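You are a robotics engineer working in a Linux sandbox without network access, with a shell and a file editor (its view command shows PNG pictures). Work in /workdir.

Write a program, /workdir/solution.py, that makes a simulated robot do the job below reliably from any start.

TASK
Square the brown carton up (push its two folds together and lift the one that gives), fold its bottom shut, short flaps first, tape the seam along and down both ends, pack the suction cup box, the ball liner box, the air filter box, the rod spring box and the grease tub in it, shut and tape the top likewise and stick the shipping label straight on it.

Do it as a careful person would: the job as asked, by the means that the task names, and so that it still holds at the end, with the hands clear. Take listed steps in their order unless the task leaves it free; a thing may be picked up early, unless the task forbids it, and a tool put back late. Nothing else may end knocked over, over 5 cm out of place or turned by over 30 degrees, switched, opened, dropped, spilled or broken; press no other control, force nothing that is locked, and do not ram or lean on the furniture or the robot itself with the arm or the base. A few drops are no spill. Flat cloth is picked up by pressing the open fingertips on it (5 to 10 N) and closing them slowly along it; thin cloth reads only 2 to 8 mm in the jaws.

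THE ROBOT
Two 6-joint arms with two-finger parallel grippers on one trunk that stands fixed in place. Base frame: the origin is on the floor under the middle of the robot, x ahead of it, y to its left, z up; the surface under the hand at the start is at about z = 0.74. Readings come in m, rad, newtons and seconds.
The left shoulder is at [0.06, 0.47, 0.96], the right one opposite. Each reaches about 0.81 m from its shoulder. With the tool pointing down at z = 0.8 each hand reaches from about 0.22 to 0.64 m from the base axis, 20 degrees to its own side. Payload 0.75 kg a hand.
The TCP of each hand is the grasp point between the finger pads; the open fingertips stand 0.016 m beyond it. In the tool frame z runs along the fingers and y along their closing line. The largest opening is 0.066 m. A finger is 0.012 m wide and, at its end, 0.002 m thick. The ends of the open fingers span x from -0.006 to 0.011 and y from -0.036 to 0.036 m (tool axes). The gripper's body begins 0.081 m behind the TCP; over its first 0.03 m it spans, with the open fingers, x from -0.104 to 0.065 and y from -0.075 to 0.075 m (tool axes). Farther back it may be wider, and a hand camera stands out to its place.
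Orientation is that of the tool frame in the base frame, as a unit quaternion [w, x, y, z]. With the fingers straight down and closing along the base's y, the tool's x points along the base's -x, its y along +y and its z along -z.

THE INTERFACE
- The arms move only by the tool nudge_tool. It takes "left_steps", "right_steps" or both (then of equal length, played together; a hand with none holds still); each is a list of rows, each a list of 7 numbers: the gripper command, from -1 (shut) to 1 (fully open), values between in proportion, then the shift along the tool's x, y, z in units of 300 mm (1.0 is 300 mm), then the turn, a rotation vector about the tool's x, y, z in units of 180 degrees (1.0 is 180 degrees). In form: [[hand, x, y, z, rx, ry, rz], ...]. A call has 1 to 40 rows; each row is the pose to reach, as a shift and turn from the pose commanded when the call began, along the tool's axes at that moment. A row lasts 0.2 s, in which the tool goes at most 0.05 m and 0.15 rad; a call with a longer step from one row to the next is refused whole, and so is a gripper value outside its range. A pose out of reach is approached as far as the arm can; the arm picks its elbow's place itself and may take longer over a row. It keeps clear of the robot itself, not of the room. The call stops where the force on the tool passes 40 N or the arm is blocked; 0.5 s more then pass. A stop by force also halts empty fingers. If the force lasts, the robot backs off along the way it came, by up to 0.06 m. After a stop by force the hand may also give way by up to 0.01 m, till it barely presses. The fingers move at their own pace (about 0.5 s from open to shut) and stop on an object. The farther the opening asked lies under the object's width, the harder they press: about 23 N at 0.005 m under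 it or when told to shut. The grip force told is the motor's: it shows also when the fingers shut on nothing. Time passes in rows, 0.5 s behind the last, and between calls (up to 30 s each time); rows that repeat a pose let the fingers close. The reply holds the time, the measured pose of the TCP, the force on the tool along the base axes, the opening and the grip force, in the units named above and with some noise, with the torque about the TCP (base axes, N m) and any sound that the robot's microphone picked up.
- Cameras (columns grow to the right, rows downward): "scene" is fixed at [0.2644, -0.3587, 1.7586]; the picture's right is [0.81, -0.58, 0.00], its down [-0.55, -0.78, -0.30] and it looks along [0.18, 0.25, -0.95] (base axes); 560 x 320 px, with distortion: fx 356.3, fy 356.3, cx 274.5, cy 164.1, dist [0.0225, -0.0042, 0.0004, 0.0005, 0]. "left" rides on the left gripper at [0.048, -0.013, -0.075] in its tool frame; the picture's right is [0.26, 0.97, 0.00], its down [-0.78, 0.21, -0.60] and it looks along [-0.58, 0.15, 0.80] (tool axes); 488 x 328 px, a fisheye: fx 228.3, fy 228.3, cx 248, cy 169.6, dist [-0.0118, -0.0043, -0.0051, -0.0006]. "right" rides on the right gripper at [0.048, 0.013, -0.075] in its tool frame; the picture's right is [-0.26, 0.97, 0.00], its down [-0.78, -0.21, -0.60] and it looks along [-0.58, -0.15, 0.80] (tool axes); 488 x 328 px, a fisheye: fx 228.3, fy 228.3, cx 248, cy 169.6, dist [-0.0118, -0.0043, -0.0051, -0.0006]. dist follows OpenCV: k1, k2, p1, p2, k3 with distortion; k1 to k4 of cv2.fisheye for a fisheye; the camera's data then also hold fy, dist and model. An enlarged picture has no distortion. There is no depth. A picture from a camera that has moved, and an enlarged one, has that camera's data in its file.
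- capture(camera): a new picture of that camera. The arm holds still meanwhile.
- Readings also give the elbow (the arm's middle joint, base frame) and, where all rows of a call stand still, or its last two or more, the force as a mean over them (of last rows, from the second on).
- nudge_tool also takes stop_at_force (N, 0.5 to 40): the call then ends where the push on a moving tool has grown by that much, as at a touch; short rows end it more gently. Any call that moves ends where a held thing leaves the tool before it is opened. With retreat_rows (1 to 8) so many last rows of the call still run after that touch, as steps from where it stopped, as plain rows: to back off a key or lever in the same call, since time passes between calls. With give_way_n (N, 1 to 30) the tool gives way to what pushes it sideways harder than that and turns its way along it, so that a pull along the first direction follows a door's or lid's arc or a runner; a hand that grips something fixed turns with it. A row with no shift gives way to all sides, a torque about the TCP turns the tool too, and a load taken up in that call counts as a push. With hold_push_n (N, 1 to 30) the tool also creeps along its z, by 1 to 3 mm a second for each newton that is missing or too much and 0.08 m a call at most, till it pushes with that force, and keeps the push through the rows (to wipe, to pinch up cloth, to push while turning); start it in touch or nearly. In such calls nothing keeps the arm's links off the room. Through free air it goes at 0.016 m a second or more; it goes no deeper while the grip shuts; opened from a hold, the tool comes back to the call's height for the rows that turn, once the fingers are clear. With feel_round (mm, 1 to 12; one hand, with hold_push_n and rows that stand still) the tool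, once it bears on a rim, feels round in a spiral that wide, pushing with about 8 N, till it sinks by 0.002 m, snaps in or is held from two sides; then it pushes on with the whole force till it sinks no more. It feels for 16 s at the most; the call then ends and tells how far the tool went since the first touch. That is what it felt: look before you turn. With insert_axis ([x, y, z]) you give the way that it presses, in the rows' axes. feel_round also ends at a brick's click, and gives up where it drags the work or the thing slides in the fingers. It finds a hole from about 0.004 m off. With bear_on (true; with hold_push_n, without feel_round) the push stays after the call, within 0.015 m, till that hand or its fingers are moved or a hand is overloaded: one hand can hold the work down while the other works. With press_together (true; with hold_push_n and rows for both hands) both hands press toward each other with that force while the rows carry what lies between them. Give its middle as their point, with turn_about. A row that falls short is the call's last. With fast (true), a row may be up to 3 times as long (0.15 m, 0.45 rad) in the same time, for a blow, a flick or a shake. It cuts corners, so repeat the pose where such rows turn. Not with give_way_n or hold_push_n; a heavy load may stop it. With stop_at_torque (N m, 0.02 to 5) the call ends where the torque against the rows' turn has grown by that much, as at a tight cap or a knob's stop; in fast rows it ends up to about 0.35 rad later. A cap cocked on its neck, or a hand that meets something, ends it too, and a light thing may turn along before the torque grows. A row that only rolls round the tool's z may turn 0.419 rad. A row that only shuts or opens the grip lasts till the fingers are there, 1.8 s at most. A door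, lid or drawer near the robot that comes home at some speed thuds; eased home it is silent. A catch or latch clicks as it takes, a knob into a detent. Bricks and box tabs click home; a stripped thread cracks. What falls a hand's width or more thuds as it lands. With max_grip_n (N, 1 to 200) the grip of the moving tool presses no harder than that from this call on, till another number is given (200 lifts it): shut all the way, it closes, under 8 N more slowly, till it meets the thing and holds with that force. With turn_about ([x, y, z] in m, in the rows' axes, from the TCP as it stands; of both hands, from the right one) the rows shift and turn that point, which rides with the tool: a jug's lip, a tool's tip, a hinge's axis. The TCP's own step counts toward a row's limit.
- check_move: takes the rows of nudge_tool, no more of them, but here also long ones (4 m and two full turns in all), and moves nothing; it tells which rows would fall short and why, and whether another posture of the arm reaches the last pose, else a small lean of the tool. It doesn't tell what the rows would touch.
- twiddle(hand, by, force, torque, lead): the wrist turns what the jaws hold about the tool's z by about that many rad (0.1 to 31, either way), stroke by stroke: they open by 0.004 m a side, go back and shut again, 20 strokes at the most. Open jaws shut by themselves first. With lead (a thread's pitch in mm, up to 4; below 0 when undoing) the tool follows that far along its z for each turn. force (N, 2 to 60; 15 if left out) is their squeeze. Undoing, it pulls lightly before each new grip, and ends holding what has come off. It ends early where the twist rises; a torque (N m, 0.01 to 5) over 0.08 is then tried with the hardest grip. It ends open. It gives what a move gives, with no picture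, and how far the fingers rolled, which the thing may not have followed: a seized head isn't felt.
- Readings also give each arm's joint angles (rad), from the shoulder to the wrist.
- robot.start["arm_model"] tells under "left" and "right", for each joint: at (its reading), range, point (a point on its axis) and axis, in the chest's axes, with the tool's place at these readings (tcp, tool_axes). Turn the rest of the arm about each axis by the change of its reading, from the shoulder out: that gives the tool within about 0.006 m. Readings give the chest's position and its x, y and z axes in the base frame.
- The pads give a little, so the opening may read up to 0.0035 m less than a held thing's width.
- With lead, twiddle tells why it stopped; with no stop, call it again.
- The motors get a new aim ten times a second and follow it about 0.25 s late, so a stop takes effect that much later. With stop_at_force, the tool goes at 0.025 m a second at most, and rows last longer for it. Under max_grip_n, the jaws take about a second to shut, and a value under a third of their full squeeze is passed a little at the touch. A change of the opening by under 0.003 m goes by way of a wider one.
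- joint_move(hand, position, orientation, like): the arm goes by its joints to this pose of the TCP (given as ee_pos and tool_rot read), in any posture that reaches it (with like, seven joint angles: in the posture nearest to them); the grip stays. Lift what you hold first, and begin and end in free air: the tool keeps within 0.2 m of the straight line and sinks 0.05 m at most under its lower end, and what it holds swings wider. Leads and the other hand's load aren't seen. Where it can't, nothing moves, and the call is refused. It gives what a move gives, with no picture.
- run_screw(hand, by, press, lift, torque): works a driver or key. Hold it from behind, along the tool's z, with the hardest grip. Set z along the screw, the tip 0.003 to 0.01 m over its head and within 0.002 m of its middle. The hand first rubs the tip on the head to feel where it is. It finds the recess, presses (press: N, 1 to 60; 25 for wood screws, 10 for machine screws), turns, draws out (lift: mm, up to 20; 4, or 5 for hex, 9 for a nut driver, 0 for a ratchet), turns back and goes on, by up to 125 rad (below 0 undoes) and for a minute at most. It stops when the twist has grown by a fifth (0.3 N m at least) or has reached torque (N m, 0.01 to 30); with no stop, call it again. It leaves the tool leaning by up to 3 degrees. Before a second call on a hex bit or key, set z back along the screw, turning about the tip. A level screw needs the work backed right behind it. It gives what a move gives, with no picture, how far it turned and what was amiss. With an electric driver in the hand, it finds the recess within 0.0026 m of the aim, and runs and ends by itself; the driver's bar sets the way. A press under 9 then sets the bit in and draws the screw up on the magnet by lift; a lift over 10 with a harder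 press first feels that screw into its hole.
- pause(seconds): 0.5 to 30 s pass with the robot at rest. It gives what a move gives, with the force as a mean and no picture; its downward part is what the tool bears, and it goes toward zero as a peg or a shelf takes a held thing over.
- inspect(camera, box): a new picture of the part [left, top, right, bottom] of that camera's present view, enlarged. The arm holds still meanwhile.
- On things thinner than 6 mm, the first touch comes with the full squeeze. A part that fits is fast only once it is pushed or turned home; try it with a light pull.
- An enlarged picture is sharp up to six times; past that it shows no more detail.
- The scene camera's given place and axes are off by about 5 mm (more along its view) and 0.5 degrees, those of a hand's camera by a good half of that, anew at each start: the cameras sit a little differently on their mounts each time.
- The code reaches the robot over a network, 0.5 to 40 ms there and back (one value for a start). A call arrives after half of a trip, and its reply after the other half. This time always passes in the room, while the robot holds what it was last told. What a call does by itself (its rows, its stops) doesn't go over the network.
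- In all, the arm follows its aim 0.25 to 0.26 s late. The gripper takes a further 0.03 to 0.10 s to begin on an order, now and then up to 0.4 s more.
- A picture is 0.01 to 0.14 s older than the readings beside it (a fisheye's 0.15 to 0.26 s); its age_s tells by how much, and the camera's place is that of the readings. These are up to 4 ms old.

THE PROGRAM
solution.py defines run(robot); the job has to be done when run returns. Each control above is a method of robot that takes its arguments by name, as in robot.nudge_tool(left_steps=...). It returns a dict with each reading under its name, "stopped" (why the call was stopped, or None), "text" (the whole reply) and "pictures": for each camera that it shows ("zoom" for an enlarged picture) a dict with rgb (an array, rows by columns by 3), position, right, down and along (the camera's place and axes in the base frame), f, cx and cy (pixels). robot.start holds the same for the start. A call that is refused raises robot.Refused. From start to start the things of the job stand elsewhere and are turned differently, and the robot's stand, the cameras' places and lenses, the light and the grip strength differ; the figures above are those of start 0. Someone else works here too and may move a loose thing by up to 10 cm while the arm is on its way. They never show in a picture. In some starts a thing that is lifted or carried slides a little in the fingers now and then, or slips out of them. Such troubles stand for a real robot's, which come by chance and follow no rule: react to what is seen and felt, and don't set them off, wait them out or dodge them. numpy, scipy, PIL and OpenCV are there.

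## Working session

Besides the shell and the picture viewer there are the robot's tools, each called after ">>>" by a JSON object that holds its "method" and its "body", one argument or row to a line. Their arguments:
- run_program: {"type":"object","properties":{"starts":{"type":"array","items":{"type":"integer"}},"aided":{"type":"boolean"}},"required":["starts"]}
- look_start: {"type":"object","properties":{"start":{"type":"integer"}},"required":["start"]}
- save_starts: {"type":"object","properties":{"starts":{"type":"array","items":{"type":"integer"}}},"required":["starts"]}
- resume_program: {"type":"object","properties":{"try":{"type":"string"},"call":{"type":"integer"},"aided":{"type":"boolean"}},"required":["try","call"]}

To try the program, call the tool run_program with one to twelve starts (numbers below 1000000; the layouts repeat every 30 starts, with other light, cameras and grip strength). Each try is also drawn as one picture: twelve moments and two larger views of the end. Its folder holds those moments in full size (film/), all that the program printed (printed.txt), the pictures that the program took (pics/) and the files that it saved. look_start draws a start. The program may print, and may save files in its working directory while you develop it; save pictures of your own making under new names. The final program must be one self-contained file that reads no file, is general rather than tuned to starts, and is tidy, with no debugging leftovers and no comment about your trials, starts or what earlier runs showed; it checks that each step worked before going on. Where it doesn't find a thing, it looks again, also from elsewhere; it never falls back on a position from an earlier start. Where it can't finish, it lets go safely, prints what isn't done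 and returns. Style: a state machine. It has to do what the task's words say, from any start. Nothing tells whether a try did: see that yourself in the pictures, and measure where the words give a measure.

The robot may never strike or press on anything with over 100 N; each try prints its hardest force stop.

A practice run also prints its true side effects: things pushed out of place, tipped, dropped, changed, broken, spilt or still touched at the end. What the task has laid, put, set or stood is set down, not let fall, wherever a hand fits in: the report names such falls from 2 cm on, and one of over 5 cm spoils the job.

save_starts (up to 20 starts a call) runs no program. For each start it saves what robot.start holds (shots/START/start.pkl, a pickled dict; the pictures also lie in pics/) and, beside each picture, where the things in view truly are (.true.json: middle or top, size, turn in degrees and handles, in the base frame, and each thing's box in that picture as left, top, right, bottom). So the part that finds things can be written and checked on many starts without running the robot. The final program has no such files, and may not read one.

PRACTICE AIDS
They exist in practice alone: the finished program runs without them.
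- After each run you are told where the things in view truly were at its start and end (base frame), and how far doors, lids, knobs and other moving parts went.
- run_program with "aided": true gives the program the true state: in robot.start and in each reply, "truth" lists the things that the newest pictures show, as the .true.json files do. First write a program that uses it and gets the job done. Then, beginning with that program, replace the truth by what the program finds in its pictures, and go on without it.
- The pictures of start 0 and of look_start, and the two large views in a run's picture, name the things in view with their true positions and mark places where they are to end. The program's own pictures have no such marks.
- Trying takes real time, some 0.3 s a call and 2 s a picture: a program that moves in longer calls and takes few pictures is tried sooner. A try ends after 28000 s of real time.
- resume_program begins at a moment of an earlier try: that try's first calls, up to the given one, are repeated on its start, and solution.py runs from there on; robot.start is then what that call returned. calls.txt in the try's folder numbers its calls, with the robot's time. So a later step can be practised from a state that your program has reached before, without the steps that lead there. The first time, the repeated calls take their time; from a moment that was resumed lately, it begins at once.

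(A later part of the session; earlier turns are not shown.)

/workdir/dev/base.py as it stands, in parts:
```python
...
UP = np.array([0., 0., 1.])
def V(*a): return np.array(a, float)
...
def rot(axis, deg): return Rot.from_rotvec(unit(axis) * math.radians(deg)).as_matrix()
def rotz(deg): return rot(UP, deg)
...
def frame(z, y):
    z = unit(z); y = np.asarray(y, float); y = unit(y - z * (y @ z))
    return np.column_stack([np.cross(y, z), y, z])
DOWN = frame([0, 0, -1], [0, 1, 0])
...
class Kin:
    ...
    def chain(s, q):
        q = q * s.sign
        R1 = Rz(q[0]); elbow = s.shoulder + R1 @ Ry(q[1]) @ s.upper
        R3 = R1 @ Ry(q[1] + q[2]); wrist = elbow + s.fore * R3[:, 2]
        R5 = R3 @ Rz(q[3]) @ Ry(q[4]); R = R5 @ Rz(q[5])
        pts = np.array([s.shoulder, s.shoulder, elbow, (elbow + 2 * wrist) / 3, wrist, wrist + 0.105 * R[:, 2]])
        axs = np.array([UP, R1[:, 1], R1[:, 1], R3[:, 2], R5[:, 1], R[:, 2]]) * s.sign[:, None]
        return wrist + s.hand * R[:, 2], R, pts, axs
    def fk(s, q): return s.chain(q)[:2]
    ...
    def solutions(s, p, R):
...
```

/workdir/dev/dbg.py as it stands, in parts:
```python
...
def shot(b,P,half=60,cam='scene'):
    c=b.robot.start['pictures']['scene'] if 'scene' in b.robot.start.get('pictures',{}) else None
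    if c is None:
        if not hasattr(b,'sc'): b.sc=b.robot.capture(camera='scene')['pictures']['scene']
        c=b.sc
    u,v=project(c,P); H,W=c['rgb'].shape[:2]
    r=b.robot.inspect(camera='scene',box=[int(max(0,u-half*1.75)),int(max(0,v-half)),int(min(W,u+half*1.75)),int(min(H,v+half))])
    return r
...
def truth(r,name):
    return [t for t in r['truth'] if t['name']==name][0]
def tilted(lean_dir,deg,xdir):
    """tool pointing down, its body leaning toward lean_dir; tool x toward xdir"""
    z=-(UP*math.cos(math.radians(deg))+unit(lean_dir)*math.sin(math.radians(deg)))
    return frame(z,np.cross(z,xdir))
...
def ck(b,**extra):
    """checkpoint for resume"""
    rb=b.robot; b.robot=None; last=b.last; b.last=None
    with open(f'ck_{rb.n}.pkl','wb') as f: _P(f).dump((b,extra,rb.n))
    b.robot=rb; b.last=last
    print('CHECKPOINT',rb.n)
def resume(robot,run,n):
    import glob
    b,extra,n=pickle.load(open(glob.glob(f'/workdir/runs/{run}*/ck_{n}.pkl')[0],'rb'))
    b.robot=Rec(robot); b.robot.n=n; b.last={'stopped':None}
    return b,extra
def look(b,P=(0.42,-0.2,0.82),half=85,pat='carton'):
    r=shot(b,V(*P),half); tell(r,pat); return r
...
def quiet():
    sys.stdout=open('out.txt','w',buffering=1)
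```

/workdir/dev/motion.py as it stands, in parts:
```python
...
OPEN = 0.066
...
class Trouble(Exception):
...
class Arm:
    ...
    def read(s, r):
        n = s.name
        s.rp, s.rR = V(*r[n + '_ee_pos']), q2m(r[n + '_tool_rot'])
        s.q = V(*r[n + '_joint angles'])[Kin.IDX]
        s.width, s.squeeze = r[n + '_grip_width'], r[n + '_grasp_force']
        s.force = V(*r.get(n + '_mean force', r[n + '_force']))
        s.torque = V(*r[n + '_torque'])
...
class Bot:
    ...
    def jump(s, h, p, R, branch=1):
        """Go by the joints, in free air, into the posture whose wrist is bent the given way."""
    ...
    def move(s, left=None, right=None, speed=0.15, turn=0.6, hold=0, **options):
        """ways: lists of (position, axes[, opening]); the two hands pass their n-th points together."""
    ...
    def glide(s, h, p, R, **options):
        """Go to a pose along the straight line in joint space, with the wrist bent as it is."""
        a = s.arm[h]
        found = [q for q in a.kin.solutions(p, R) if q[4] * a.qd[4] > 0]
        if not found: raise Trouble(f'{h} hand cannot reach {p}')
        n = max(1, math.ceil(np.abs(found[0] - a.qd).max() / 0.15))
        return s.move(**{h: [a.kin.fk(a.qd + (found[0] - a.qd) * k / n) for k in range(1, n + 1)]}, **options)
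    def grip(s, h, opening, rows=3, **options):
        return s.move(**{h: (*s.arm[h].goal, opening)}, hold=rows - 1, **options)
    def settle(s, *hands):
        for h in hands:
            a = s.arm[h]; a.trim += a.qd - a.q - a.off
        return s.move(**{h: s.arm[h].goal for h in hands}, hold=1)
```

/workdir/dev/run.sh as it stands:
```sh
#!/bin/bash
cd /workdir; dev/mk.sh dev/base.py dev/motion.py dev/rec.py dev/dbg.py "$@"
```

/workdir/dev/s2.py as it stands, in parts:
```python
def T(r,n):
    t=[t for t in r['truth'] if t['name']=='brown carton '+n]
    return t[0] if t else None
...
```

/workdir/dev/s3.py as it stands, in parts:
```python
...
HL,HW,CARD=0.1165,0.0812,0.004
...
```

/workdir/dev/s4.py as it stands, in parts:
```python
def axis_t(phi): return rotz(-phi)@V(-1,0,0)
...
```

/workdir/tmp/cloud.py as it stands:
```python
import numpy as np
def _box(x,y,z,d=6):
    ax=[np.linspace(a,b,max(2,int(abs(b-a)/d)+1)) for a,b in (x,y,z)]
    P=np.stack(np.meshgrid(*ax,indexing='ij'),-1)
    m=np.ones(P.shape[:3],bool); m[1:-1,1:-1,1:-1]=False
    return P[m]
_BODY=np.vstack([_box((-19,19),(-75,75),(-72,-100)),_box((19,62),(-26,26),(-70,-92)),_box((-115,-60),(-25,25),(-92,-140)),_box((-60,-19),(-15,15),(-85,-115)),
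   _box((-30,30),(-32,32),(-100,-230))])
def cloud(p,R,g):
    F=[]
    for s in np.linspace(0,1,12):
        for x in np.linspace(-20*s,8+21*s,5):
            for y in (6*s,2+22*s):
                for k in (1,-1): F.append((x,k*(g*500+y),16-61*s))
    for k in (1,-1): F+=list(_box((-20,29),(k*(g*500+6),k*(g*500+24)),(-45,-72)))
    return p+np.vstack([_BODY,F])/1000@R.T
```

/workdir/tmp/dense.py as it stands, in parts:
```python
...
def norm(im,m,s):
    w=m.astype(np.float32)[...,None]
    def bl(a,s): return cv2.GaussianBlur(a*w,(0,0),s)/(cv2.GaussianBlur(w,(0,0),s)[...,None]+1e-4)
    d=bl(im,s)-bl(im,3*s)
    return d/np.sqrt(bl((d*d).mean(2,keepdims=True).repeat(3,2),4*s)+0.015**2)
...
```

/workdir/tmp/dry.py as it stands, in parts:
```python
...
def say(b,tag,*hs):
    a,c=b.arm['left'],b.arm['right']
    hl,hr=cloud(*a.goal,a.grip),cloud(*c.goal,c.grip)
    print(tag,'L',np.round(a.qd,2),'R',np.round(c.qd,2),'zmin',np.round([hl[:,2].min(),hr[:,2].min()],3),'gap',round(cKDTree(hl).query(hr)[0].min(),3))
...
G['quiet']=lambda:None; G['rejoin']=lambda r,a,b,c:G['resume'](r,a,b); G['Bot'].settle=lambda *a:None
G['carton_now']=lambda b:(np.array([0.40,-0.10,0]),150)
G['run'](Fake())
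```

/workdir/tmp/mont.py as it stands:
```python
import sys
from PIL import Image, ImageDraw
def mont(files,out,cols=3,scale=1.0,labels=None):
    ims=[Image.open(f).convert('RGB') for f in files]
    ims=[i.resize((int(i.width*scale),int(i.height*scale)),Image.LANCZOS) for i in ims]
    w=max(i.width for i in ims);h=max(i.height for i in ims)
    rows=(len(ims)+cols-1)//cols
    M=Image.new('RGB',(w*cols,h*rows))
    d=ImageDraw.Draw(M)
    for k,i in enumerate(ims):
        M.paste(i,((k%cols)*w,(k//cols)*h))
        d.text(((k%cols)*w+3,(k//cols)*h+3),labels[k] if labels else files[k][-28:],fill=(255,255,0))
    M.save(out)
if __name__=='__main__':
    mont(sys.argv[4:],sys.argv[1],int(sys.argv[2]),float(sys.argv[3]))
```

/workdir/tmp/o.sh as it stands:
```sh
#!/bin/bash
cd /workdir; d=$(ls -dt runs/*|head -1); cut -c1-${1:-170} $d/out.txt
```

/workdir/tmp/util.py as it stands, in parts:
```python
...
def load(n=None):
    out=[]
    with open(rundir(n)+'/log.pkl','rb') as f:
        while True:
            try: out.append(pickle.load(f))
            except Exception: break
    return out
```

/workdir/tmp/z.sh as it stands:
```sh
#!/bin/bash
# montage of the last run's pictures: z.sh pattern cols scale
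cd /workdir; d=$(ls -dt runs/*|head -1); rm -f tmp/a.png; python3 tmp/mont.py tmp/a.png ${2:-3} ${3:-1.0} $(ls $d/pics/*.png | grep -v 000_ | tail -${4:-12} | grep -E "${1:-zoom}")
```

```bash
cd /workdir; cat > tmp/pack.py <<'EOF'
import sys; sys.path[:0]=['dev','tmp']
from base import *
import cloud as C
from scipy.optimize import minimize
def cosd(x): return math.cos(math.radians(x))
def sind(x): return math.sin(math.radians(x))
def sd(P,boxes):
    m=1
    for c,R,h in boxes:
        q=np.abs((P-c)@R)-h
        d=np.linalg.norm(np.maximum(q,0),axis=1)+np.minimum(q.max(1),0)
        m=min(m,d.min())
    return m
I=np.eye(3); fl=0.748; zc=0.847
def carton(la,sa):
    B=[]
    for s in (1,-1):
        B.append((V(s*.1165,0,.795),I,V(.002,.083,.052))); B.append((V(0,s*.0812,.795),I,V(.118,.002,.052)))
        R=rot(V(1,0,0),-s*la); B.append((V(0,s*.0812,zc)+R@V(0,0,.04),R,V(.115,.002,.04)))
        R=rot(V(0,1,0),s*sa); B.append((V(s*.1165,0,zc-.003)+R@V(0,0,.04),R,V(.002,.078,.04)))
    return B
S=[V(55,55,40),V(60,40,30),V(62,42,40),V(62,40,28),V(51,51,38)]
def item(k,x,y,yaw): return (V(x,y,fl+S[k][2]/2000),rotz(yaw),S[k]/2000)
def corners(it):
    c,R,h=it; g=np.linspace(-1,1,7); P=np.array([(a,b,0) for a in g for b in (-1,1)]+[(b,a,0) for a in g for b in (-1,1)])
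    return c+(P*h)@R.T
def best(k,it,boxes):
    out=[]
    for flip in (0,180):
      for ly in (-20,-10,0,10,20):
        for lx in (-12,-6,0,6,12):
            R=it[1]@rotz(flip)@rot(V(1,0,0),lx)@rot(V(0,1,0),ly)@frame(-UP,V(0,1,0))
            p=it[0]+UP*(it[2][2]-0.002+abs(sind(lx))*it[2][1])
            out.append((sd(C.cloud(p,R,min(0.066,it[2][1]*2+0.006)),boxes),flip,ly,lx))
    return max(out,key=lambda o:o[0]-0.00005*(abs(o[2])+2*abs(o[3])))
def ev(lay,la=63,sa=0):
    B=carton(la,sa); res=[]
    for k,(x,y,yaw) in enumerate(lay):
        it=item(k,x/1000,y/1000,yaw); o=best(k,it,B); res.append((round(o[0]*1000),*o[1:],round(sd(corners(it),B)*1000))); B.append(it)
    print(lay,la,sa,'\n   ',res)
ev([(-68,33,0),(-68,-33,0),(68,33,0),(68,-33,0),(0,0,0)])
ev([(-68,30,0),(-68,-36,0),(68,30,0),(68,-30,0),(0,0,0)])
ev([(-68,30,0),(-68,-36,0),(68,30,0),(68,-30,0),(0,0,0)],75)
ev([(-68,0,0),(68,-30,0),(0,30,0),(68,30,0),(0,-35,0)])
ev([(-68,0,0),(0,-32,0),(68,30,0),(0,32,0),(68,-33,0)])
ev([(-66,0,90),(0,-38,90),(62,38,90),(0,38,90),(62,-33,90)])
ev([(-60,38,90),(-60,-38,90),(60,38,90),(60,-38,90),(0,0,0)])
EOF
time python3 tmp/pack.py
```

```text
[(-68, 33, 0), (-68, -33, 0), (68, 33, 0), (68, -33, 0), (0, 0, 0)] 63 0 
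    [(0, 180, 0, -12, 19), (0, 180, 0, 12, 16), (7, 180, 20, -12, 16), (0, 0, 0, -12, 16), (6, 0, -10, 0, 12)]
[(-68, 30, 0), (-68, -36, 0), (68, 30, 0), (68, -30, 0), (0, 0, 0)] 63 0 
    [(3, 0, 20, 12, 19), (0, 180, 0, 12, 16), (10, 180, 20, -12, 16), (-1, 0, 0, -12, 16), (6, 0, -10, 0, 12)]
[(-68, 30, 0), (-68, -36, 0), (68, 30, 0), (68, -30, 0), (0, 0, 0)] 75 0 
    [(3, 0, 20, 12, 19), (0, 180, 0, 6, 16), (10, 180, 20, -12, 16), (0, 0, 0, -6, 16), (6, 0, -10, 0, 12)]
[(-68, 0, 0), (68, -30, 0), (0, 30, 0), (68, 30, 0), (0, -35, 0)] 63 0 
    [(4, 0, 20, 0, 19), (0, 0, 0, -6, 16), (10, 0, -10, 12, 10), (0, 0, 0, 12, 6), (1, 0, -10, -12, 13)]
[(-68, 0, 0), (0, -32, 0), (68, 30, 0), (0, 32, 0), (68, -33, 0)] 63 0 
    [(4, 0, 20, 0, 19), (7, 0, -10, -12, 11), (10, 180, 20, -12, 16), (5, 0, -10, 12, 6), (0, 0, 0, -12, 13)]
[(-66, 0, 90), (0, -38, 90), (62, 38, 90), (0, 38, 90), (62, -33, 90)] 63 0 
    [(-1, 0, 0, 6, 21), (6, 180, -20, -12, 11), (0, 0, -10, 0, 10), (3, 0, -10, 6, 10), (0, 180, -10, 0, 14)]
[(-60, 38, 90), (-60, -38, 90), (60, 38, 90), (60, -38, 90), (0, 0, 0)] 63 0 
    [(-2, 0, 0, 0, 14), (-2, 0, 0, 0, 11), (-2, 0, 0, 0, 10), (-2, 180, 0, 0, 10), (6, 0, -10, 0, 7)]
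real	0m4.839s
user	0m4.897s
sys	0m0.055s
```

```bash
cd /workdir; sed -i 's/(-72,-100))/(-81,-100))/; s/(-45,-72)/(-45,-81)/' tmp/cloud.py; sed -i 's/it\[2\]\[2\]-0.002+/it[2][2]+0.002+/' tmp/pack.py; python3 tmp/pack.py
```

```text
[(-68, 33, 0), (-68, -33, 0), (68, 33, 0), (68, -33, 0), (0, 0, 0)] 63 0 
    [(0, 180, 0, -12, 19), (0, 180, 0, 6, 16), (7, 180, 20, -12, 16), (4, 180, 20, 12, 16), (16, 0, -10, 0, 12)]
[(-68, 30, 0), (-68, -36, 0), (68, 30, 0), (68, -30, 0), (0, 0, 0)] 63 0 
    [(3, 0, 20, 12, 19), (0, 180, 0, 6, 16), (10, 180, 20, -12, 16), (0, 0, 0, -6, 16), (16, 0, -10, 0, 12)]
[(-68, 30, 0), (-68, -36, 0), (68, 30, 0), (68, -30, 0), (0, 0, 0)] 75 0 
    [(3, 0, 20, 12, 19), (0, 180, 0, 6, 16), (10, 180, 20, -12, 16), (0, 0, 0, 0, 16), (17, 0, -10, 0, 12)]
[(-68, 0, 0), (68, -30, 0), (0, 30, 0), (68, 30, 0), (0, -35, 0)] 63 0 
    [(12, 0, 20, 0, 19), (11, 180, 20, 12, 16), (10, 0, -10, 12, 10), (6, 180, 20, -12, 6), (1, 0, -10, -12, 13)]
[(-68, 0, 0), (0, -32, 0), (68, 30, 0), (0, 32, 0), (68, -33, 0)] 63 0 
    [(12, 0, 20, 0, 19), (9, 0, -10, -12, 11), (10, 180, 20, -12, 16), (9, 0, -10, 12, 6), (2, 180, 20, 12, 13)]
[(-66, 0, 90), (0, -38, 90), (62, 38, 90), (0, 38, 90), (62, -33, 90)] 63 0 
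    [(-1, 0, 0, 6, 21), (8, 180, -10, -12, 11), (0, 180, 0, 0, 10), (3, 0, -10, 0, 10), (0, 0, 0, 0, 14)]
[(-60, 38, 90), (-60, -38, 90), (60, 38, 90), (60, -38, 90), (0, 0, 0)] 63 0 
    [(0, 180, 0, -6, 14), (-2, 180, 0, 0, 11), (0, 180, 0, 6, 10), (-2, 0, 0, 0, 10), (16, 180, -10, 0, 7)]
```

```bash
cd /workdir; cat > tmp/pack2.py <<'EOF'
exec(open('tmp/pack.py').read().split('ev([(-68,33')[0])
import random
base=C.cloud(V(0,0,0),I,0.0)
def hand(g):
    P=C.cloud(V(0,0,0),I,g); return P[(P[:,2]>-0.142)]
HANDP=[hand(min(0.066,s[1]/1000+0.006))[::2] for s in S]
def score(X,verbose=False):
    B=carton(63,0); res=[]
    for k,(x,y,yaw,ly,lx) in enumerate(X):
        it=item(k,x/1000,y/1000,yaw)
        R=it[1]@rot(V(1,0,0),lx)@rot(V(0,1,0),ly)@frame(-UP,V(0,1,0))
        p=it[0]+UP*(it[2][2]+0.002+abs(sind(lx))*it[2][1])
        a=sd(p+HANDP[k]@R.T,B)
        if k==4:
            an=np.linspace(0,6.28,16); c=sd(it[0]+0.0255*np.c_[np.cos(an),np.sin(an),0*an],B)
        else: c=sd(corners(it),B)
        res+=[a*1000,c*1000]; B.append(it)
    res=np.array(res)
    if verbose: print(np.round(X).astype(int).tolist(),np.round(res))
    return -np.log(np.exp(-res/1.5).sum())*1.5-0.02*np.abs(X[:,4]).sum()
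rng=np.random.default_rng(0)
for X in ([(-68,0,0,20,0),(0,-32,0,-10,-10),(68,30,180,20,-10),(0,32,0,-10,10),(68,-33,180,20,10)],
          [(-68,30,0,20,10),(-68,-33,0,20,-10),(68,30,180,20,-10),(68,-30,180,20,10),(0,0,0,0,0)],
          [(-68,0,0,20,0),(68,-30,180,20,10),(0,32,0,0,10),(68,30,180,20,-10),(0,-33,0,0,-10)],
          [(-68,30,0,20,10),(-68,-33,0,20,-10),(0,0,90,0,0),(68,-30,180,20,10),(68,33,180,20,-10)]):
    X=np.array(X,float); s=score(X)
    for i in range(2500):
        Y=X.copy(); k=rng.integers(5); Y[k]+=rng.normal(size=5)*V(2,2,5,3,2)*(rng.random(5)<0.5); Y[:,4]=Y[:,4].clip(-10,10); Y[:,3]=Y[:,3].clip(-25,25)
        t=score(Y)
        if t>s: X,s=Y,t
    print(round(s,1),end=' '); score(X,True)
EOF
time python3 tmp/pack2.py
```

```text
2.6 [[-75, 1, 0, 23, 0], [-6, -30, -1, -9, -7], [70, 32, 184, 23, -10], [-5, 31, 1, -5, 8], [60, -32, 179, 9, 10]] [10. 12.  9. 12.  8. 12.  8. 11.  4. 11.]
3.8 [[-68, 27, -9, 25, 10], [-70, -32, 2, 20, -10], [60, 34, 186, 25, -10], [70, -33, 181, 17, 10], [-2, -8, -14, -14, 0]] [ 8. 15.  8.  8.  7. 21.  6. 14. 15. 13.]
6.7 [[-72, 3, 1, 22, 1], [60, -27, 175, 18, 10], [-3, 29, 1, -6, 10], [71, 26, 180, 20, -10], [-8, -28, -18, -25, -10]] [11. 14. 14. 23. 11. 12.  9. 11. 10. 11.]
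5.5 [[-61, 26, -3, 15, 10], [-71, -33, 4, 21, -10], [0, -2, 77, 0, 0], [61, -30, 167, 23, 10], [71, 26, 189, 25, -10]] [ 8. 25.  8.  9. 15. 13. 11. 13. 11. 11.]
real	0m56.196s
user	0m56.293s
sys	0m0.052s
```

```bash
cd /workdir; cat > dev/s5.py <<'EOF'
def shell(x,y,z,d=0.007):
    ax=[np.linspace(a/1000,b/1000,max(2,int(abs(b-a)/1000/d)+1)) for a,b in (x,y,z)]
    P=np.stack(np.meshgrid(*ax,indexing='ij'),-1)
    m=np.ones(P.shape[:3],bool); m[1:-1,1:-1,1:-1]=False
    return P[m]
BODY=np.vstack([shell((-19,19),(-75,75),(-81,-100),0.01),shell((19,62),(-26,26),(-70,-92),0.01),shell((-115,-60),(-25,25),(-92,-140),0.012),shell((-60,-19),(-15,15),(-85,-115),0.015),shell((-30,30),(-32,32),(-100,-230),0.02)])
FINGER=np.vstack([np.array([(x,y,16-61*s) for s in np.linspace(0,1,8) for x in np.linspace(-20*s,8+21*s,3) for y in (6*s,2+22*s)])/1000,shell((-20,29),(6,24),(-45,-81),0.012)])
def hand_points(p,R,g):
    F=FINGER+V(0,g/2,0)
    return p+np.vstack([BODY,F,F*V(1,-1,1)])@R.T
def clearance(P,boxes):
    m=1
    for c,R,h in boxes:
        q=np.abs((P-c)@R)-h
        m=min(m,(np.linalg.norm(np.maximum(q,0),axis=1)+np.minimum(q.max(1),0)).min())
    return m
def carton_boxes(c,t,zc,la=63,sa=0):
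    F=np.column_stack([t,-np.cross(t,UP),UP]); B=[]
    for s in (1,-1):
        B.append((V(s*HL,0,zc-0.05),np.eye(3),V(.002,.083,.052))); B.append((V(0,s*HW,zc-0.05),np.eye(3),V(.118,.002,.052)))
        R=rot(V(1,0,0),-s*la); B.append((V(0,s*HW,zc)+R@V(0,0,.04),R,V(.115,.002,.04)))
        R=rot(V(0,1,0),s*sa); B.append((V(s*HL,0,zc-.003)+R@V(0,0,.04),R,V(.002,.078,.04)))
    return [(c+F@p,F@R,h) for p,R,h in B]
GOODS=[('suction cup box',V(55,55,40),(-72,3,0,22,0)),('ball liner box',V(60,40,30),(60,-27,180,18,10)),('air filter box',V(62,42,40),(-3,29,0,-6,10)),
       ('rod spring box',V(62,40,28),(71,26,180,20,-10)),('grease tub',V(51,51,38),(-8,-28,0,-20,-10))]
def held(c,yaw,size,ly,lx,rise=0.0):
    R=rotz(yaw)@rot(V(1,0,0),lx)@rot(V(0,1,0),ly)@DOWN
    return c*V(1,1,0)+UP*(c[2]+size[2]/2+rise),R
def ease(a,p,R,branch=1):
    qs=[q for q in a.kin.solutions(p,R) if q[4]*branch>0.3]
    if not qs: return None
    q=qs[0]; return min(q[2]-0.45,2.8-abs(q[3]),2.8-abs(q[5]),abs(q[4])-0.3,0.6)
def pack(b,c,t,zc,items,fixed):
    yaw0=math.degrees(math.atan2(t[1],t[0])); F=rotz(yaw0)
    for k,(name,size,(x,y,dy,ly,lx)) in enumerate(GOODS):
        size=size/1000; ic,iyaw=items.pop(name)
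        others=[(p,rotz(w),dict((g[0],g[1]) for g in GOODS)[n]/2000) for n,(p,w) in items.items()]+fixed+carton_boxes(c,t,zc)
        turns=range(0,360,20) if k==4 else range(0,360,90) if k==0 else (0,180)
        g=min(OPEN,size[1]+0.02)
        def best(h,ic,iyaw,lys,lxs,turns=turns):
            out=[]
            for w in turns:
                for a in lys:
                    for e in lxs:
                        p,R=held(ic,iyaw+w,size,a,e,-0.002)
                        s=[ease(b.arm[h],p+UP*z,R) for z in (0,0.08)]
                        if None in s or min(s)<0: continue
                        cl=clearance(hand_points(p,R,g),others)
                        if cl>0.003: out.append((min(cl,0.02)*50+min(s)-abs(a)/100-abs(e)/30,iyaw+w,a,e))
            return max(out) if out else None
        def take(h,p,R):
            b.jump(h,p+UP*0.10,R); b.move(**{h:[(p+UP*0.06,R,g),(p+UP*0.02,R)]}); b.settle(h); b.move(**{h:(p,R)},speed=0.05,hold=1); say(b,'at '+name,h)
            b.grip(h,0,4); b.move(**{h:(p+UP*0.07,R)},speed=0.1); say(b,'lifted',h)
        direct=best('right',ic,iyaw,[ly],[0])
        if not direct:
            s,w,a,e=best('left',ic,iyaw,range(-30,31,10),(0,-15,15)); print('left',name,s,w,a,e)
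            out=[]
            for X in np.arange(0.28,0.5,0.03):
                for Y in np.arange(-0.04,0.12,0.03):
                    rc=V(X,Y,ic[2])
                    if clearance(rc[None],others)<0.05: continue
                    for w2 in range(0,360,30):
                        l=best('left',rc,w2,[a],[e],[0]); r=l and best('right',rc,w2,[ly],[0],turns if k<4 else range(0,360,60))
                        if r: out.append((min(l[0],r[0]),X,Y,w2,r))
            s,X,Y,w2,direct=max(out); print('relay',s,X,Y,w2,direct)
            take('left',*held(ic,w,size,a,e,-0.002)); ic=V(X,Y,ic[2])
            p,R=held(ic,w2,size,a,e,-0.002)
            b.glide('left',p+UP*0.07,R); b.move(left=(p+UP*0.01,R),speed=0.08); b.settle('left'); b.move(left=(p,R),speed=0.03,hold=1); b.grip('left',g); b.move(left=(p+UP*0.1,R))
            b.jump('left',V(0.3,0.3,1.0),tilted(V(-1,1,0),10,V(-1,1,0)))
            tt=truth(shot(b,ic),name); print('   relayed',tt['centre'],tt['yaw'],tt['tilt'])
        s,w,a,e=direct
        take('right',*held(ic,w,size,a,e,-0.002))
        p,R=b.arm['right'].goal; b.move(right=(p*V(1,1,0)+UP*0.99,R))
        pc=c+F@V(x/1000,y/1000,0)+UP*(0.749+size[2]/2)
        p,R=held(pc,yaw0+dy,size,ly,lx,-0.002+abs(sind(lx))*size[1]/2+0.002)
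        b.glide('right',p*V(1,1,0)+UP*0.99,R); b.move(right=(p+UP*0.08,R)); b.settle('right'); b.move(right=(p+UP*0.03,R),speed=0.06); say(b,'in','right')
        b.move(right=(p,R),speed=0.03,hold=1); say(b,'down','right'); r=look(b,half=60,pat='xx'); b.grip('right',min(OPEN,size[1]+0.008)); b.move(right=(p*V(1,1,0)+UP*0.99,R),speed=0.1)
        b.jump('right',V(0.3,-0.35,1.05),tilted(V(-1,0,0),0,V(-1,0,0)))
        r=look(b,half=60,pat='xx'); tt=truth(r,name); k2=T(r,'inside')
        print('   packed',np.round((V(*tt['centre'])-c)@F*1000),tt['yaw']-yaw0,tt['tilt'],'carton',k2 and (k2['top'],k2['yaw']))
        ck(b,c=c,t=t)
EOF
cat > dev/e16.py <<'EOF'
def run(robot):
    quiet(); b,x=resume(robot,'054',261)
    c,t=V(0.437,-0.173,0),axis_t(51)
    items={'suction cup box':(V(0.324,0.103,0.76),-176),'ball liner box':(V(0.295,0.19,0.755),-90),'air filter box':(V(0.44,0.096,0.76),127+90),'rod spring box':(V(0.471,0.218,0.754),67+90),'grease tub':(V(0.386,0.185,0.759),0)}
    items['ball liner box']=(V(0.295,0.19,0.755),0)
    fixed=[(V(0.64,0.14,0.77),np.eye(3),V(0.07,0.06,0.045))]
    pack(b,c,t,0.847,items,fixed)
EOF
dev/run.sh dev/s1.py dev/s2.py dev/s3.py dev/s4.py dev/s5.py dev/e16.py; cat >> tmp/dry.py <<'EOF'
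EOF
sed -i "s/^G\['carton_now'\]/G['shot']=lambda *a,**k:0; G['truth']=lambda r,n:dict(centre=[0,0,0],yaw=0,tilt=0); G['T']=lambda *a:None\nG['carton_now']/" tmp/dry.py; time python3 tmp/dry.py | cut -c1-170
```

```text
built
at suction cup box L [ 0.56  0.4   1.34  0.6   1.05 -0.31] R [1.08 1.01 0.92 0.26 0.9  2.45] zmin [0.989 0.763] gap 0.103
lifted L [ 0.56  0.4   1.34  0.6   1.05 -0.31] R [1.08 0.91 0.88 0.23 1.04 2.49] zmin [0.989 0.833] gap 0.073Traceback (most recent call last):
  File "/workdir/tmp/dry.py", line 25, in <module>
    G['run'](Fake())
    ~~~~~~~~^^^^^^^^
  File "solution.py", line 588, in run
    pack(b,c,t,0.847,items,fixed)
    ~~~~^^^^^^^^^^^^^^^^^^^^^^^^^
  File "solution.py", line 573, in pack
    p,R=b.arm['right'].goal; b.move(right=(p*V(1,1,0)+UP*0.99,R))
                             ~~~~~~^^^^^^^^^^^^^^^^^^^^^^^^^^^^^^
  File "solution.py", line 203, in move
    a.stick = kept; raise Trouble(f'{h} hand cannot reach {p}, {q2}')
                    ^^^^^^^^^^^^^^^^^^^^^^^^^^^^^^^^^^^^^^^^^^^^^^^^^
<run_path>.Trouble: right hand cannot reach [0.324 0.103 0.99 ], None

real	0m0.479s
user	0m0.497s
sys	0m0.095s
```

```bash
cd /workdir; python3 - <<'EOF'
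s=open('dev/s5.py').read()
s=s.replace("def pack(b,c","""def arm_points(a,q,g,load=None):
    p,R,pts,_=a.kin.chain(q)
    P=[hand_points(p,R,g)[::2]]+[pts[2]+(pts[4]-pts[2])*f+0.035*np.vstack([np.eye(3),-np.eye(3)]) for f in np.linspace(0,1,6)]
    if load is not None: P.append(p+load@R.T)
    return np.vstack(P)
def travel(b,h,p,R,boxes,load=None,branch=1):
    a=b.arm[h]; q0=a.qd; q1=[q for q in a.kin.solutions(p,R) if q[4]*branch>0][0]
    room=lambda q: clearance(arm_points(a,q,a.grip,load),boxes)
    need=min(0.03,room(q0)-0.004,room(q1)-0.004); e=V(0,1,0,0,0,0)
    def free(u,v): n=int(np.abs(u-v).max()/0.06)+2; return all(room(u+(v-u)*f)>need for f in np.linspace(0,1,n))
    for d0,d1 in sorted(((x,y) for x in (0,0.15,0.3,0.5,0.7) for y in (0,0.15,0.3,0.5,0.7)),key=sum):
        way=[q0]+[q0-e*d0]*(d0>0)+[q1-e*d1]*(d1>0)+[q1]
        if all(free(u,v) for u,v in zip(way,way[1:])): break
    else: raise Trouble('no way')
    for q in way[1:]: b.jump(h,*a.kin.fk(q),np.sign(q[4]))
def pack(b,c""")
s=s.replace("b.jump(h,p+UP*0.10,R); b.move","travel(b,h,p+UP*0.08,R,others+[(ic,rotz(iyaw),size/2)]); b.move")
s=s.replace("        p,R=b.arm['right'].goal; b.move(right=(p*V(1,1,0)+UP*0.99,R))\n","        load=shell(*[(-x*500,x*500) for x in size],0.02)+V(0,0,0.02)\n")
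s=s.replace("b.glide('right',p*V(1,1,0)+UP*0.99,R)","travel(b,'right',p*V(1,1,0)+UP*0.93,R,others,load)").replace("b.move(right=(p*V(1,1,0)+UP*0.99,R),speed=0.1)","b.move(right=(p*V(1,1,0)+UP*0.93,R),speed=0.1)")
s=s.replace("b.jump('right',V(0.3,-0.35,1.05),tilted(V(-1,0,0),0,V(-1,0,0)))","travel(b,'right',V(0.3,-0.40,1.05),tilted(V(-1,0,0),0,V(-1,0,0)),others)")
s=s.replace("b.jump('left',V(0.3,0.3,1.0),tilted(V(-1,1,0),10,V(-1,1,0)))","travel(b,'left',V(0.3,0.3,1.0),tilted(V(-1,1,0),10,V(-1,1,0)),others)")
s=s.replace("    yaw0=math.degrees","    b.jump('left',V(0.3,0.3,1.0),tilted(V(-1,1,0),10,V(-1,1,0)))\n    yaw0=math.degrees")
open('dev/s5.py','w').write(s)
EOF
dev/run.sh dev/s1.py dev/s2.py dev/s3.py dev/s4.py dev/s5.py dev/e16.py; time python3 tmp/dry.py | cut -c1-170
```

```text
built
at suction cup box L [ 0.59 -0.3   2.1   0.04  1.17 -0.2 ] R [1.08 1.01 0.92 0.26 0.9  2.45] zmin [0.983 0.763] gap 0.198
lifted L [ 0.59 -0.3   2.1   0.04  1.17 -0.2 ] R [1.08 0.91 0.88 0.23 1.04 2.49] zmin [0.983 0.833] gap 0.169
in L [ 0.59 -0.3   2.1   0.04  1.17 -0.2 ] R [ 0.67  0.63  1.51 -0.45  1.04 -1.34] zmin [0.983 0.804] gap 0.357
down L [ 0.59 -0.3   2.1   0.04  1.17 -0.2 ] R [ 0.67  0.69  1.52 -0.47  0.98 -1.3 ] zmin [0.983 0.774] gap 0.366
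   packed [409. 231.   0.] -129.00000000000003 0 carton None
left ball liner box 1.4257409299833426 0 10 0
relay 1.4200000000000002 0.3400000000000001 0.019999999999999997 180 (1.4200000000000002, 180, 18, 0)
at ball liner box L [0.8  0.5  1.94 0.17 0.83 0.68] R [ 0.28 -0.36  1.97  0.    1.53  0.28] zmin [0.752 1.034] gap 0.501
lifted L [0.8  0.34 1.91 0.15 1.02 0.72] R [ 0.28 -0.36  1.97  0.    1.53  0.28] zmin [0.822 1.034] gap 0.48
   relayed [0, 0, 0] 0 0
at ball liner box L [ 0.59 -0.3   2.1   0.04  1.17 -0.2 ] R [ 1.15  0.9   1.16 -0.35  0.98 -1.81] zmin [0.983 0.753] gap 0.205
lifted L [ 0.59 -0.3   2.1   0.04  1.17 -0.2 ] R [ 1.15  0.79  1.13 -0.32  1.11 -1.86] zmin [0.983 0.823] gap 0.176
in L [ 0.59 -0.3   2.1   0.04  1.17 -0.2 ] R [0.66 0.63 1.53 0.43 0.86 1.26] zmin [0.983 0.797] gap 0.354
down L [ 0.59 -0.3   2.1   0.04  1.17 -0.2 ] R [0.66 0.69 1.54 0.45 0.79 1.23] zmin [0.983 0.767] gap 0.371
   packed [409. 231.   0.] -129.00000000000003 0 carton None
left air filter box 1.5 397 10 0
relay 1.5 0.31000000000000005 0.019999999999999997 240 (1.54, 420, -6, 0)
at air filter box L [0.71 0.88 1.14 0.19 1.16 1.28] R [ 0.28 -0.36  1.97  0.    1.53  0.28] zmin [0.762 1.034] gap 0.445
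lifted L [0.71 0.78 1.09 0.18 1.31 1.31] R [ 0.28 -0.36  1.97  0.    1.53  0.28] zmin [0.832 1.034] gap 0.427
   relayed [0, 0, 0] 0 0
at air filter box L [ 0.59 -0.3   2.1   0.04  1.17 -0.2 ] R [ 1.1   0.84  1.21 -0.01  0.98  0.06] zmin [0.983 0.761] gap 0.176
lifted L [ 0.59 -0.3   2.1   0.04  1.17 -0.2 ] R [ 1.1   0.73  1.16 -0.01  1.14  0.06] zmin [0.983 0.831] gap 0.147
in L [ 0.59 -0.3   2.1   0.04  1.17 -0.2 ] R [ 0.62  0.63  1.45  0.1   1.24 -1.67] zmin [0.983 0.806] gap 0.333
down L [ 0.59 -0.3   2.1   0.04  1.17 -0.2 ] R [ 0.62  0.69  1.47  0.1   1.17 -1.67] zmin [0.983 0.776] gap 0.347
   packed [409. 231.   0.] -129.00000000000003 0 carton None
left rod spring box 1.6 337 0 0
relay 1.4000000000000001 0.3400000000000001 0.019999999999999997 180 (1.4000000000000001, 180, 20, 0)
at rod spring box L [0.55 0.72 1.5  0.   0.92 0.15] R [ 0.28 -0.36  1.97  0.    1.53  0.28] zmin [0.75  1.034] gap 0.546
lifted L [0.55 0.59 1.47 0.   1.08 0.15] R [ 0.28 -0.36  1.97  0.    1.53  0.28] zmin [0.82  1.034] gap 0.525
   relayed [0, 0, 0] 0 0
at rod spring box L [ 0.59 -0.3   2.1   0.04  1.17 -0.2 ] R [ 1.16  0.9   1.18 -0.39  0.96 -1.77] zmin [0.983 0.751] gap 0.209
lifted L [ 0.59 -0.3   2.1   0.04  1.17 -0.2 ] R [ 1.16  0.78  1.15 -0.36  1.09 -1.83] zmin [0.983 0.821] gap 0.179
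in L [ 0.59 -0.3   2.1   0.04  1.17 -0.2 ] R [0.67 0.67 1.47 0.37 1.2  1.42] zmin [0.983 0.795] gap 0.361
down L [ 0.59 -0.3   2.1   0.04  1.17 -0.2 ] R [0.67 0.73 1.47 0.38 1.14 1.4 ] zmin [0.983 0.765] gap 0.376
   packed [409. 231.   0.] -129.00000000000003 0 carton None
left grease tub 1.5232173078418156 340 0 0
relay 1.4000000000000001 0.3400000000000001 0.019999999999999997 180 (1.4000000000000001, 360, -20, 0)
at grease tub L [0.72 0.57 1.74 0.   0.82 0.37] R [ 0.28 -0.36  1.97  0.    1.53  0.28] zmin [0.76  1.034] gap 0.493
lifted L [0.72 0.43 1.71 0.   1.   0.37] R [ 0.28 -0.36  1.97  0.    1.53  0.28] zmin [0.83  1.034] gap 0.475
   relayed [0, 0, 0] 0 0
at grease tub L [ 0.59 -0.3   2.1   0.04  1.17 -0.2 ] R [ 1.16  0.88  1.18 -0.39  0.97  1.37] zmin [0.983 0.758] gap 0.204
lifted L [ 0.59 -0.3   2.1   0.04  1.17 -0.2 ] R [ 1.16  0.77  1.15 -0.36  1.11  1.3 ] zmin [0.983 0.828] gap 0.177
in L [ 0.59 -0.3   2.1   0.04  1.17 -0.2 ] R [ 0.51  0.64  1.48  0.46  0.96 -2.03] zmin [0.983 0.804] gap 0.358
down L [ 0.59 -0.3   2.1   0.04  1.17 -0.2 ] R [ 0.51  0.7   1.49  0.49  0.9  -2.07] zmin [0.983 0.774] gap 0.369
   packed [409. 231.   0.] -129.00000000000003 0 carton None
real	0m3.886s
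user	0m3.706s
sys	0m0.335s
```

>>> {"method": "resume_program", "body": {
  "try": "054_start9",
  "call": 261,
  "aided": true
}}

```text
start 9: the program ran to its end; ended at 614 s after 169 calls; force stops 0; side effects: none; picture: runs/055_start9/film.png
truly, at the start (base frame, m): suction cup box middle [0.324, 0.103, 0.76], turned -176.0 degrees; brown carton inside top [0.365, -0.095, 0.823], turned -90.0 degrees; ball liner box middle [0.295, 0.19, 0.755], turned -90.0 degrees; air filter box middle [0.44, 0.096, 0.76], turned 127.0 degrees; rod spring box middle [0.471, 0.218, 0.754], turned 67.0 degrees; grease tub middle [0.386, 0.185, 0.759], turned -86.0 degrees; shipping label middle [0.59, 0.14, 0.815], turned -90.0 degrees; brown carton front bottom flap middle [0.319, -0.095, 0.742], turned to 0.0 degrees (shut 90.0, open 0.0); brown carton left bottom flap middle [0.323, -0.06, 0.748], turned to 0.0 degrees (shut 90.0, open 0.0); brown carton back bottom flap middle [0.319, -0.255, 0.751], turned to 0.0 degrees (shut 90.0, open 0.0); brown carton left wall middle [0.41, -0.06, 0.748], turned to 2.0 degrees (shut 90.0, open 0.0); brown carton back wall middle [0.41, -0.255, 0.751], turned to 178.0 degrees (shut 90.0, open 0.0); brown carton left top flap middle [0.497, -0.06, 0.748], turned to 0.0 degrees (shut 90.0, open 0.0); brown carton front top flap middle [0.501, -0.095, 0.742], turned to 0.0 degrees (shut 90.0, open 0.0); brown carton back top flap middle [0.501, -0.255, 0.751], turned to 0.0 degrees (shut 90.0, open 0.0); folded teal t-shirt middle [0.386, 0.41, 0.791], turned -90.0 degrees
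truly, at the end (base frame, m): brown carton middle [0.64, -0.317, 0.793], turned -60.0 degrees; suction cup box middle [0.481, -0.232, 0.76], turned 38.0 degrees; brown carton inside top [0.569, -0.358, 0.748], turned -60.0 degrees; ball liner box middle [0.417, -0.1, 0.755], turned -143.0 degrees; air filter box middle [0.281, 0.109, 0.76], turned -30.0 degrees; rod spring box middle [0.365, -0.133, 0.754], turned 38.0 degrees; grease tub middle [0.474, -0.145, 0.759], turned -116.0 degrees; shipping label middle [0.59, 0.14, 0.815], turned -90.0 degrees; folded teal t-shirt middle [0.386, 0.41, 0.791], turned -90.0 degrees; brown carton back top flap middle [0.463, -0.414, 0.858], turned to -68.1 degrees (shut 90.0, open 0.0); folded teal t-shirt middle [0.387, 0.405, 0.771], turned -89.0 degrees; folded teal t-shirt middle [0.385, 0.412, 0.75], turned -91.0 degrees; brown carton left top flap middle [0.509, -0.256, 0.88], turned to 1.5 degrees (shut 90.0, open 0.0); brown carton back wall middle [0.496, -0.395, 0.792], turned to 88.1 degrees (shut 90.0, open 0.0); red tape gun middle [0.439, -0.502, 0.769], turned 3.0 degrees; brown carton left wall middle [0.509, -0.255, 0.793], turned to 91.9 degrees (shut 90.0, open 0.0)
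truly, parts that move: brown carton front bottom flap turns from 90 (shut) to 0 (open) degrees: 0 at the start, 0 to 89.9 on the way, 89.8 at the end; brown carton left bottom flap turns from 90 (shut) to 0 (open) degrees: 0 at the start, 0 to 90 on the way, 89.7 at the end; brown carton back bottom flap turns from 90 (shut) to 0 (open) degrees: 0 at the start, 0 to 90.3 on the way, 89.9 at the end; brown carton left wall turns from 90 (shut) to 0 (open) degrees: 2 at the start, 2 to 92 on the way, 91.9 at the end; brown carton back wall turns from 90 (shut) to 0 (open) degrees: 178 at the start, 88 to 178 on the way, 88.1 at the end; brown carton left top flap turns from 90 (shut) to 0 (open) degrees: 0 at the start, 0 to 1.8 on the way, 1.5 at the end; brown carton front top flap turns from 90 (shut) to 0 (open) degrees: 0 at the start, -117.6 to 1.3 on the way, -60.2 at the end; brown carton back top flap turns from 90 (shut) to 0 (open) degrees: 0 at the start, -133.8 to 0.3 on the way, -68.1 at the end
```

```bash
cd /workdir; tmp/o.sh 150; tmp/z.sh zoom 4 0.7 20
```

```text
#268 at suction cup box r p [0.324 0.103 0.778] err [0.5 0.1 0.3] [ 0.2 -0.2 -0.1] F [1. 0. 2.] w 0.066 
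#270 lifted r p [0.324 0.102 0.837] err [  0.   -0.7 -10.5] [-0.4  0.4 -0.4] F [ 1. -0. -4.] w 0.0528 
#276 in r p [ 0.479 -0.231  0.819] err [-1.4 -0.4 -0.3] [-0.3  0.1  0.2] F [0. 0. 2.] w 0.0528 
#277 down r p [ 0.479 -0.232  0.788] err [-1.2 -1.  -1.3] [-0.3  0.   0.2] F [-0.  1.  3.] w 0.0528 
    
    
   packed [-74.   3. 760.] -91.00000000000003 0 carton ([0.569, -0.358, 0.748], -60.0)
CHECKPOINT 284
left ball liner box 1.4257409299833426 0 10 0
relay 1.4200000000000002 0.3400000000000001 0.019999999999999997 180 (1.4200000000000002, 180, 18, 0)
#288 at ball liner box l p [0.293 0.191 0.765] err [-2.3  1.5 -3. ] [0.4 0.3 0.4] F [-3.  2.  2.] w 0.06 
#290 lifted l p [0.296 0.188 0.834] err [ 0.8 -1.8 -3.8] [ 0.2  0.4 -0. ] F [ 0.  1. -4.] w 0.0382 
   relayed [0.35, 0.026, 0.755] 91.0 0
#305 at ball liner box r p [0.339 0.021 0.769] err [-0.7  0.5  0.6] [ 0.5 -0.2  0.3] F [0. 2. 2.] w 0.0598 
#307 lifted r p [0.339 0.019 0.832] err [-1.4 -1.5 -6.1] [-0.7  0.3  0.2] F [-0.  0. -3.] w 0.0383 
#315 in r p [ 0.419 -0.109  0.812] err [-1.2  0.2 -0.7] [0.1 0.1 0.2] F [0. 0. 2.] w 0.0383 
#316 down r p [ 0.419 -0.109  0.781] err [-1.2  0.4 -1.2] [0.1 0.1 0.3] F [0. 1. 2.] w 0.0383 
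    
    
   packed [ 69. -30. 755.] -272.0 0 carton ([0.569, -0.358, 0.748], -60.0)
CHECKPOINT 321
left air filter box 1.5 397 10 0
relay 1.5 0.31000000000000005 0.019999999999999997 240 (1.54, 420, -6, 0)
#325 at air filter box l p [0.439 0.096 0.777] err [-0.9  0.2 -1.3] [0.1 0.  0.2] F [ 0. -1.  2.] w 0.0621 
#327 lifted l p [0.438 0.097 0.84 ] err [-2.4  1.2 -7.5] [ 0.2  0.3 -0.4] F [ 0.  0. -4.] w 0.0409 
   relayed [0.318, 0.033, 0.76] -30.0 0
#340 at air filter box r p [0.31  0.02  0.778] err [-0.   0.1  0.1] [ 0.  -0.2 -0. ] F [0. 1. 2.] w 0.0623 
#342 lifted r p [0.31  0.02  0.842] err [-0.1 -0.1 -6.1] [-0.3  0.3 -0.2] F [-0.  0. -3.] w 0.0 
#349 in r p [ 0.416 -0.194  0.822] err [-0.7 -0.7 -0.9] [ 0.1 -0.2 -0.2] F [-0.  1.  2.] w 0.0 
#350 down r p [ 0.413 -0.196  0.788] err [-3.7 -2.7 -4.6] [-0.5  0.8 -0.2] F [-4. -4.  1.] w 0.0 
    
    
   packed [317. -56. 760.] -159.00000000000003 0 carton ([0.569, -0.358, 0.748], -60.0)
CHECKPOINT 356
left rod spring box 1.6 337 0 0
relay 1.4000000000000001 0.3400000000000001 0.019999999999999997 180 (1.4000000000000001, 180, 20, 0)
#360 at rod spring box l p [0.469 0.221 0.763] err [-2.1  2.6 -3.1] [0.5 0.5 0. ] F [-3.  2.  2.] w 0.06 
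#362 lifted l p [0.471 0.22  0.831] err [ 0.4  1.7 -5.3] [0.3 0.7 0.1] F [ 1. -0. -4.] w 0.039 
   relayed [0.346, 0.024, 0.754] -90.0 0
#377 at rod spring box r p [0.339 0.018 0.763] err [-1.5 -1.6 -2.9] [-0.3  0.2  0.2] F [-1. -2.  2.] w 0.06 
#379 lifted r p [0.339 0.017 0.827] err [-0.9 -2.7 -8.7] [-0.7  0.2 -0.4] F [-0.  0. -4.] w 0.039 
#387 in r p [ 0.372 -0.133  0.81 ] err [ 0.1  0.9 -0.4] [-0.   0.  -0.1] F [0. 1. 1.] w 0.039 
#388 down r p [ 0.371 -0.134  0.779] err [-1.   0.6 -1. ] [ 0.   0.  -0.1] F [1. 1. 1.] w 0.039 
    
    
   packed [ 76.  31. 754.] -91.00000000000003 0 carton ([0.569, -0.358, 0.748], -60.0)
CHECKPOINT 393
left grease tub 1.5232173078418156 340 0 0
relay 1.4000000000000001 0.3400000000000001 0.019999999999999997 180 (1.4000000000000001, 360, -20, 0)
#397 at grease tub l p [0.386 0.185 0.776] err [0.4 0.1 0.1] [ 0.1 -0.1 -0. ] F [-0.  1.  3.] w 0.066 
#399 lifted l p [0.385 0.186 0.843] err [-0.9  0.8 -3.2] [-0.   0.1  0.2] F [ 1.  0. -4.] w 0.0477 
   relayed [0.349, 0.026, 0.759] 115.0 0
#413 at grease tub r p [0.339 0.02  0.774] err [-1.4  0.3 -2.1] [-0.3 -0.   0.1] F [-0. -1.  2.] w 0.066 
#415 lifted r p [0.339 0.019 0.838] err [-1.2 -0.5 -7.8] [-0.6  0.2  0.2] F [-0.  0. -4.] w 0.0482 
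#423 in r p [ 0.464 -0.162  0.822] err [-0.2 -0.1  0.4] [-0.1 -0.3 -0.1] F [0. 1. 2.] w 0.0482 
#424 down r p [ 0.464 -0.161  0.792] err [0.6 0.5 0.8] [ 0.1 -0.3 -0.1] F [1. 1. 2.] w 0.0482 
    
    
   packed [ -2. -46. 759.] -245.00000000000003 0 carton ([0.569, -0.358, 0.748], -60.0)
CHECKPOINT 430
```

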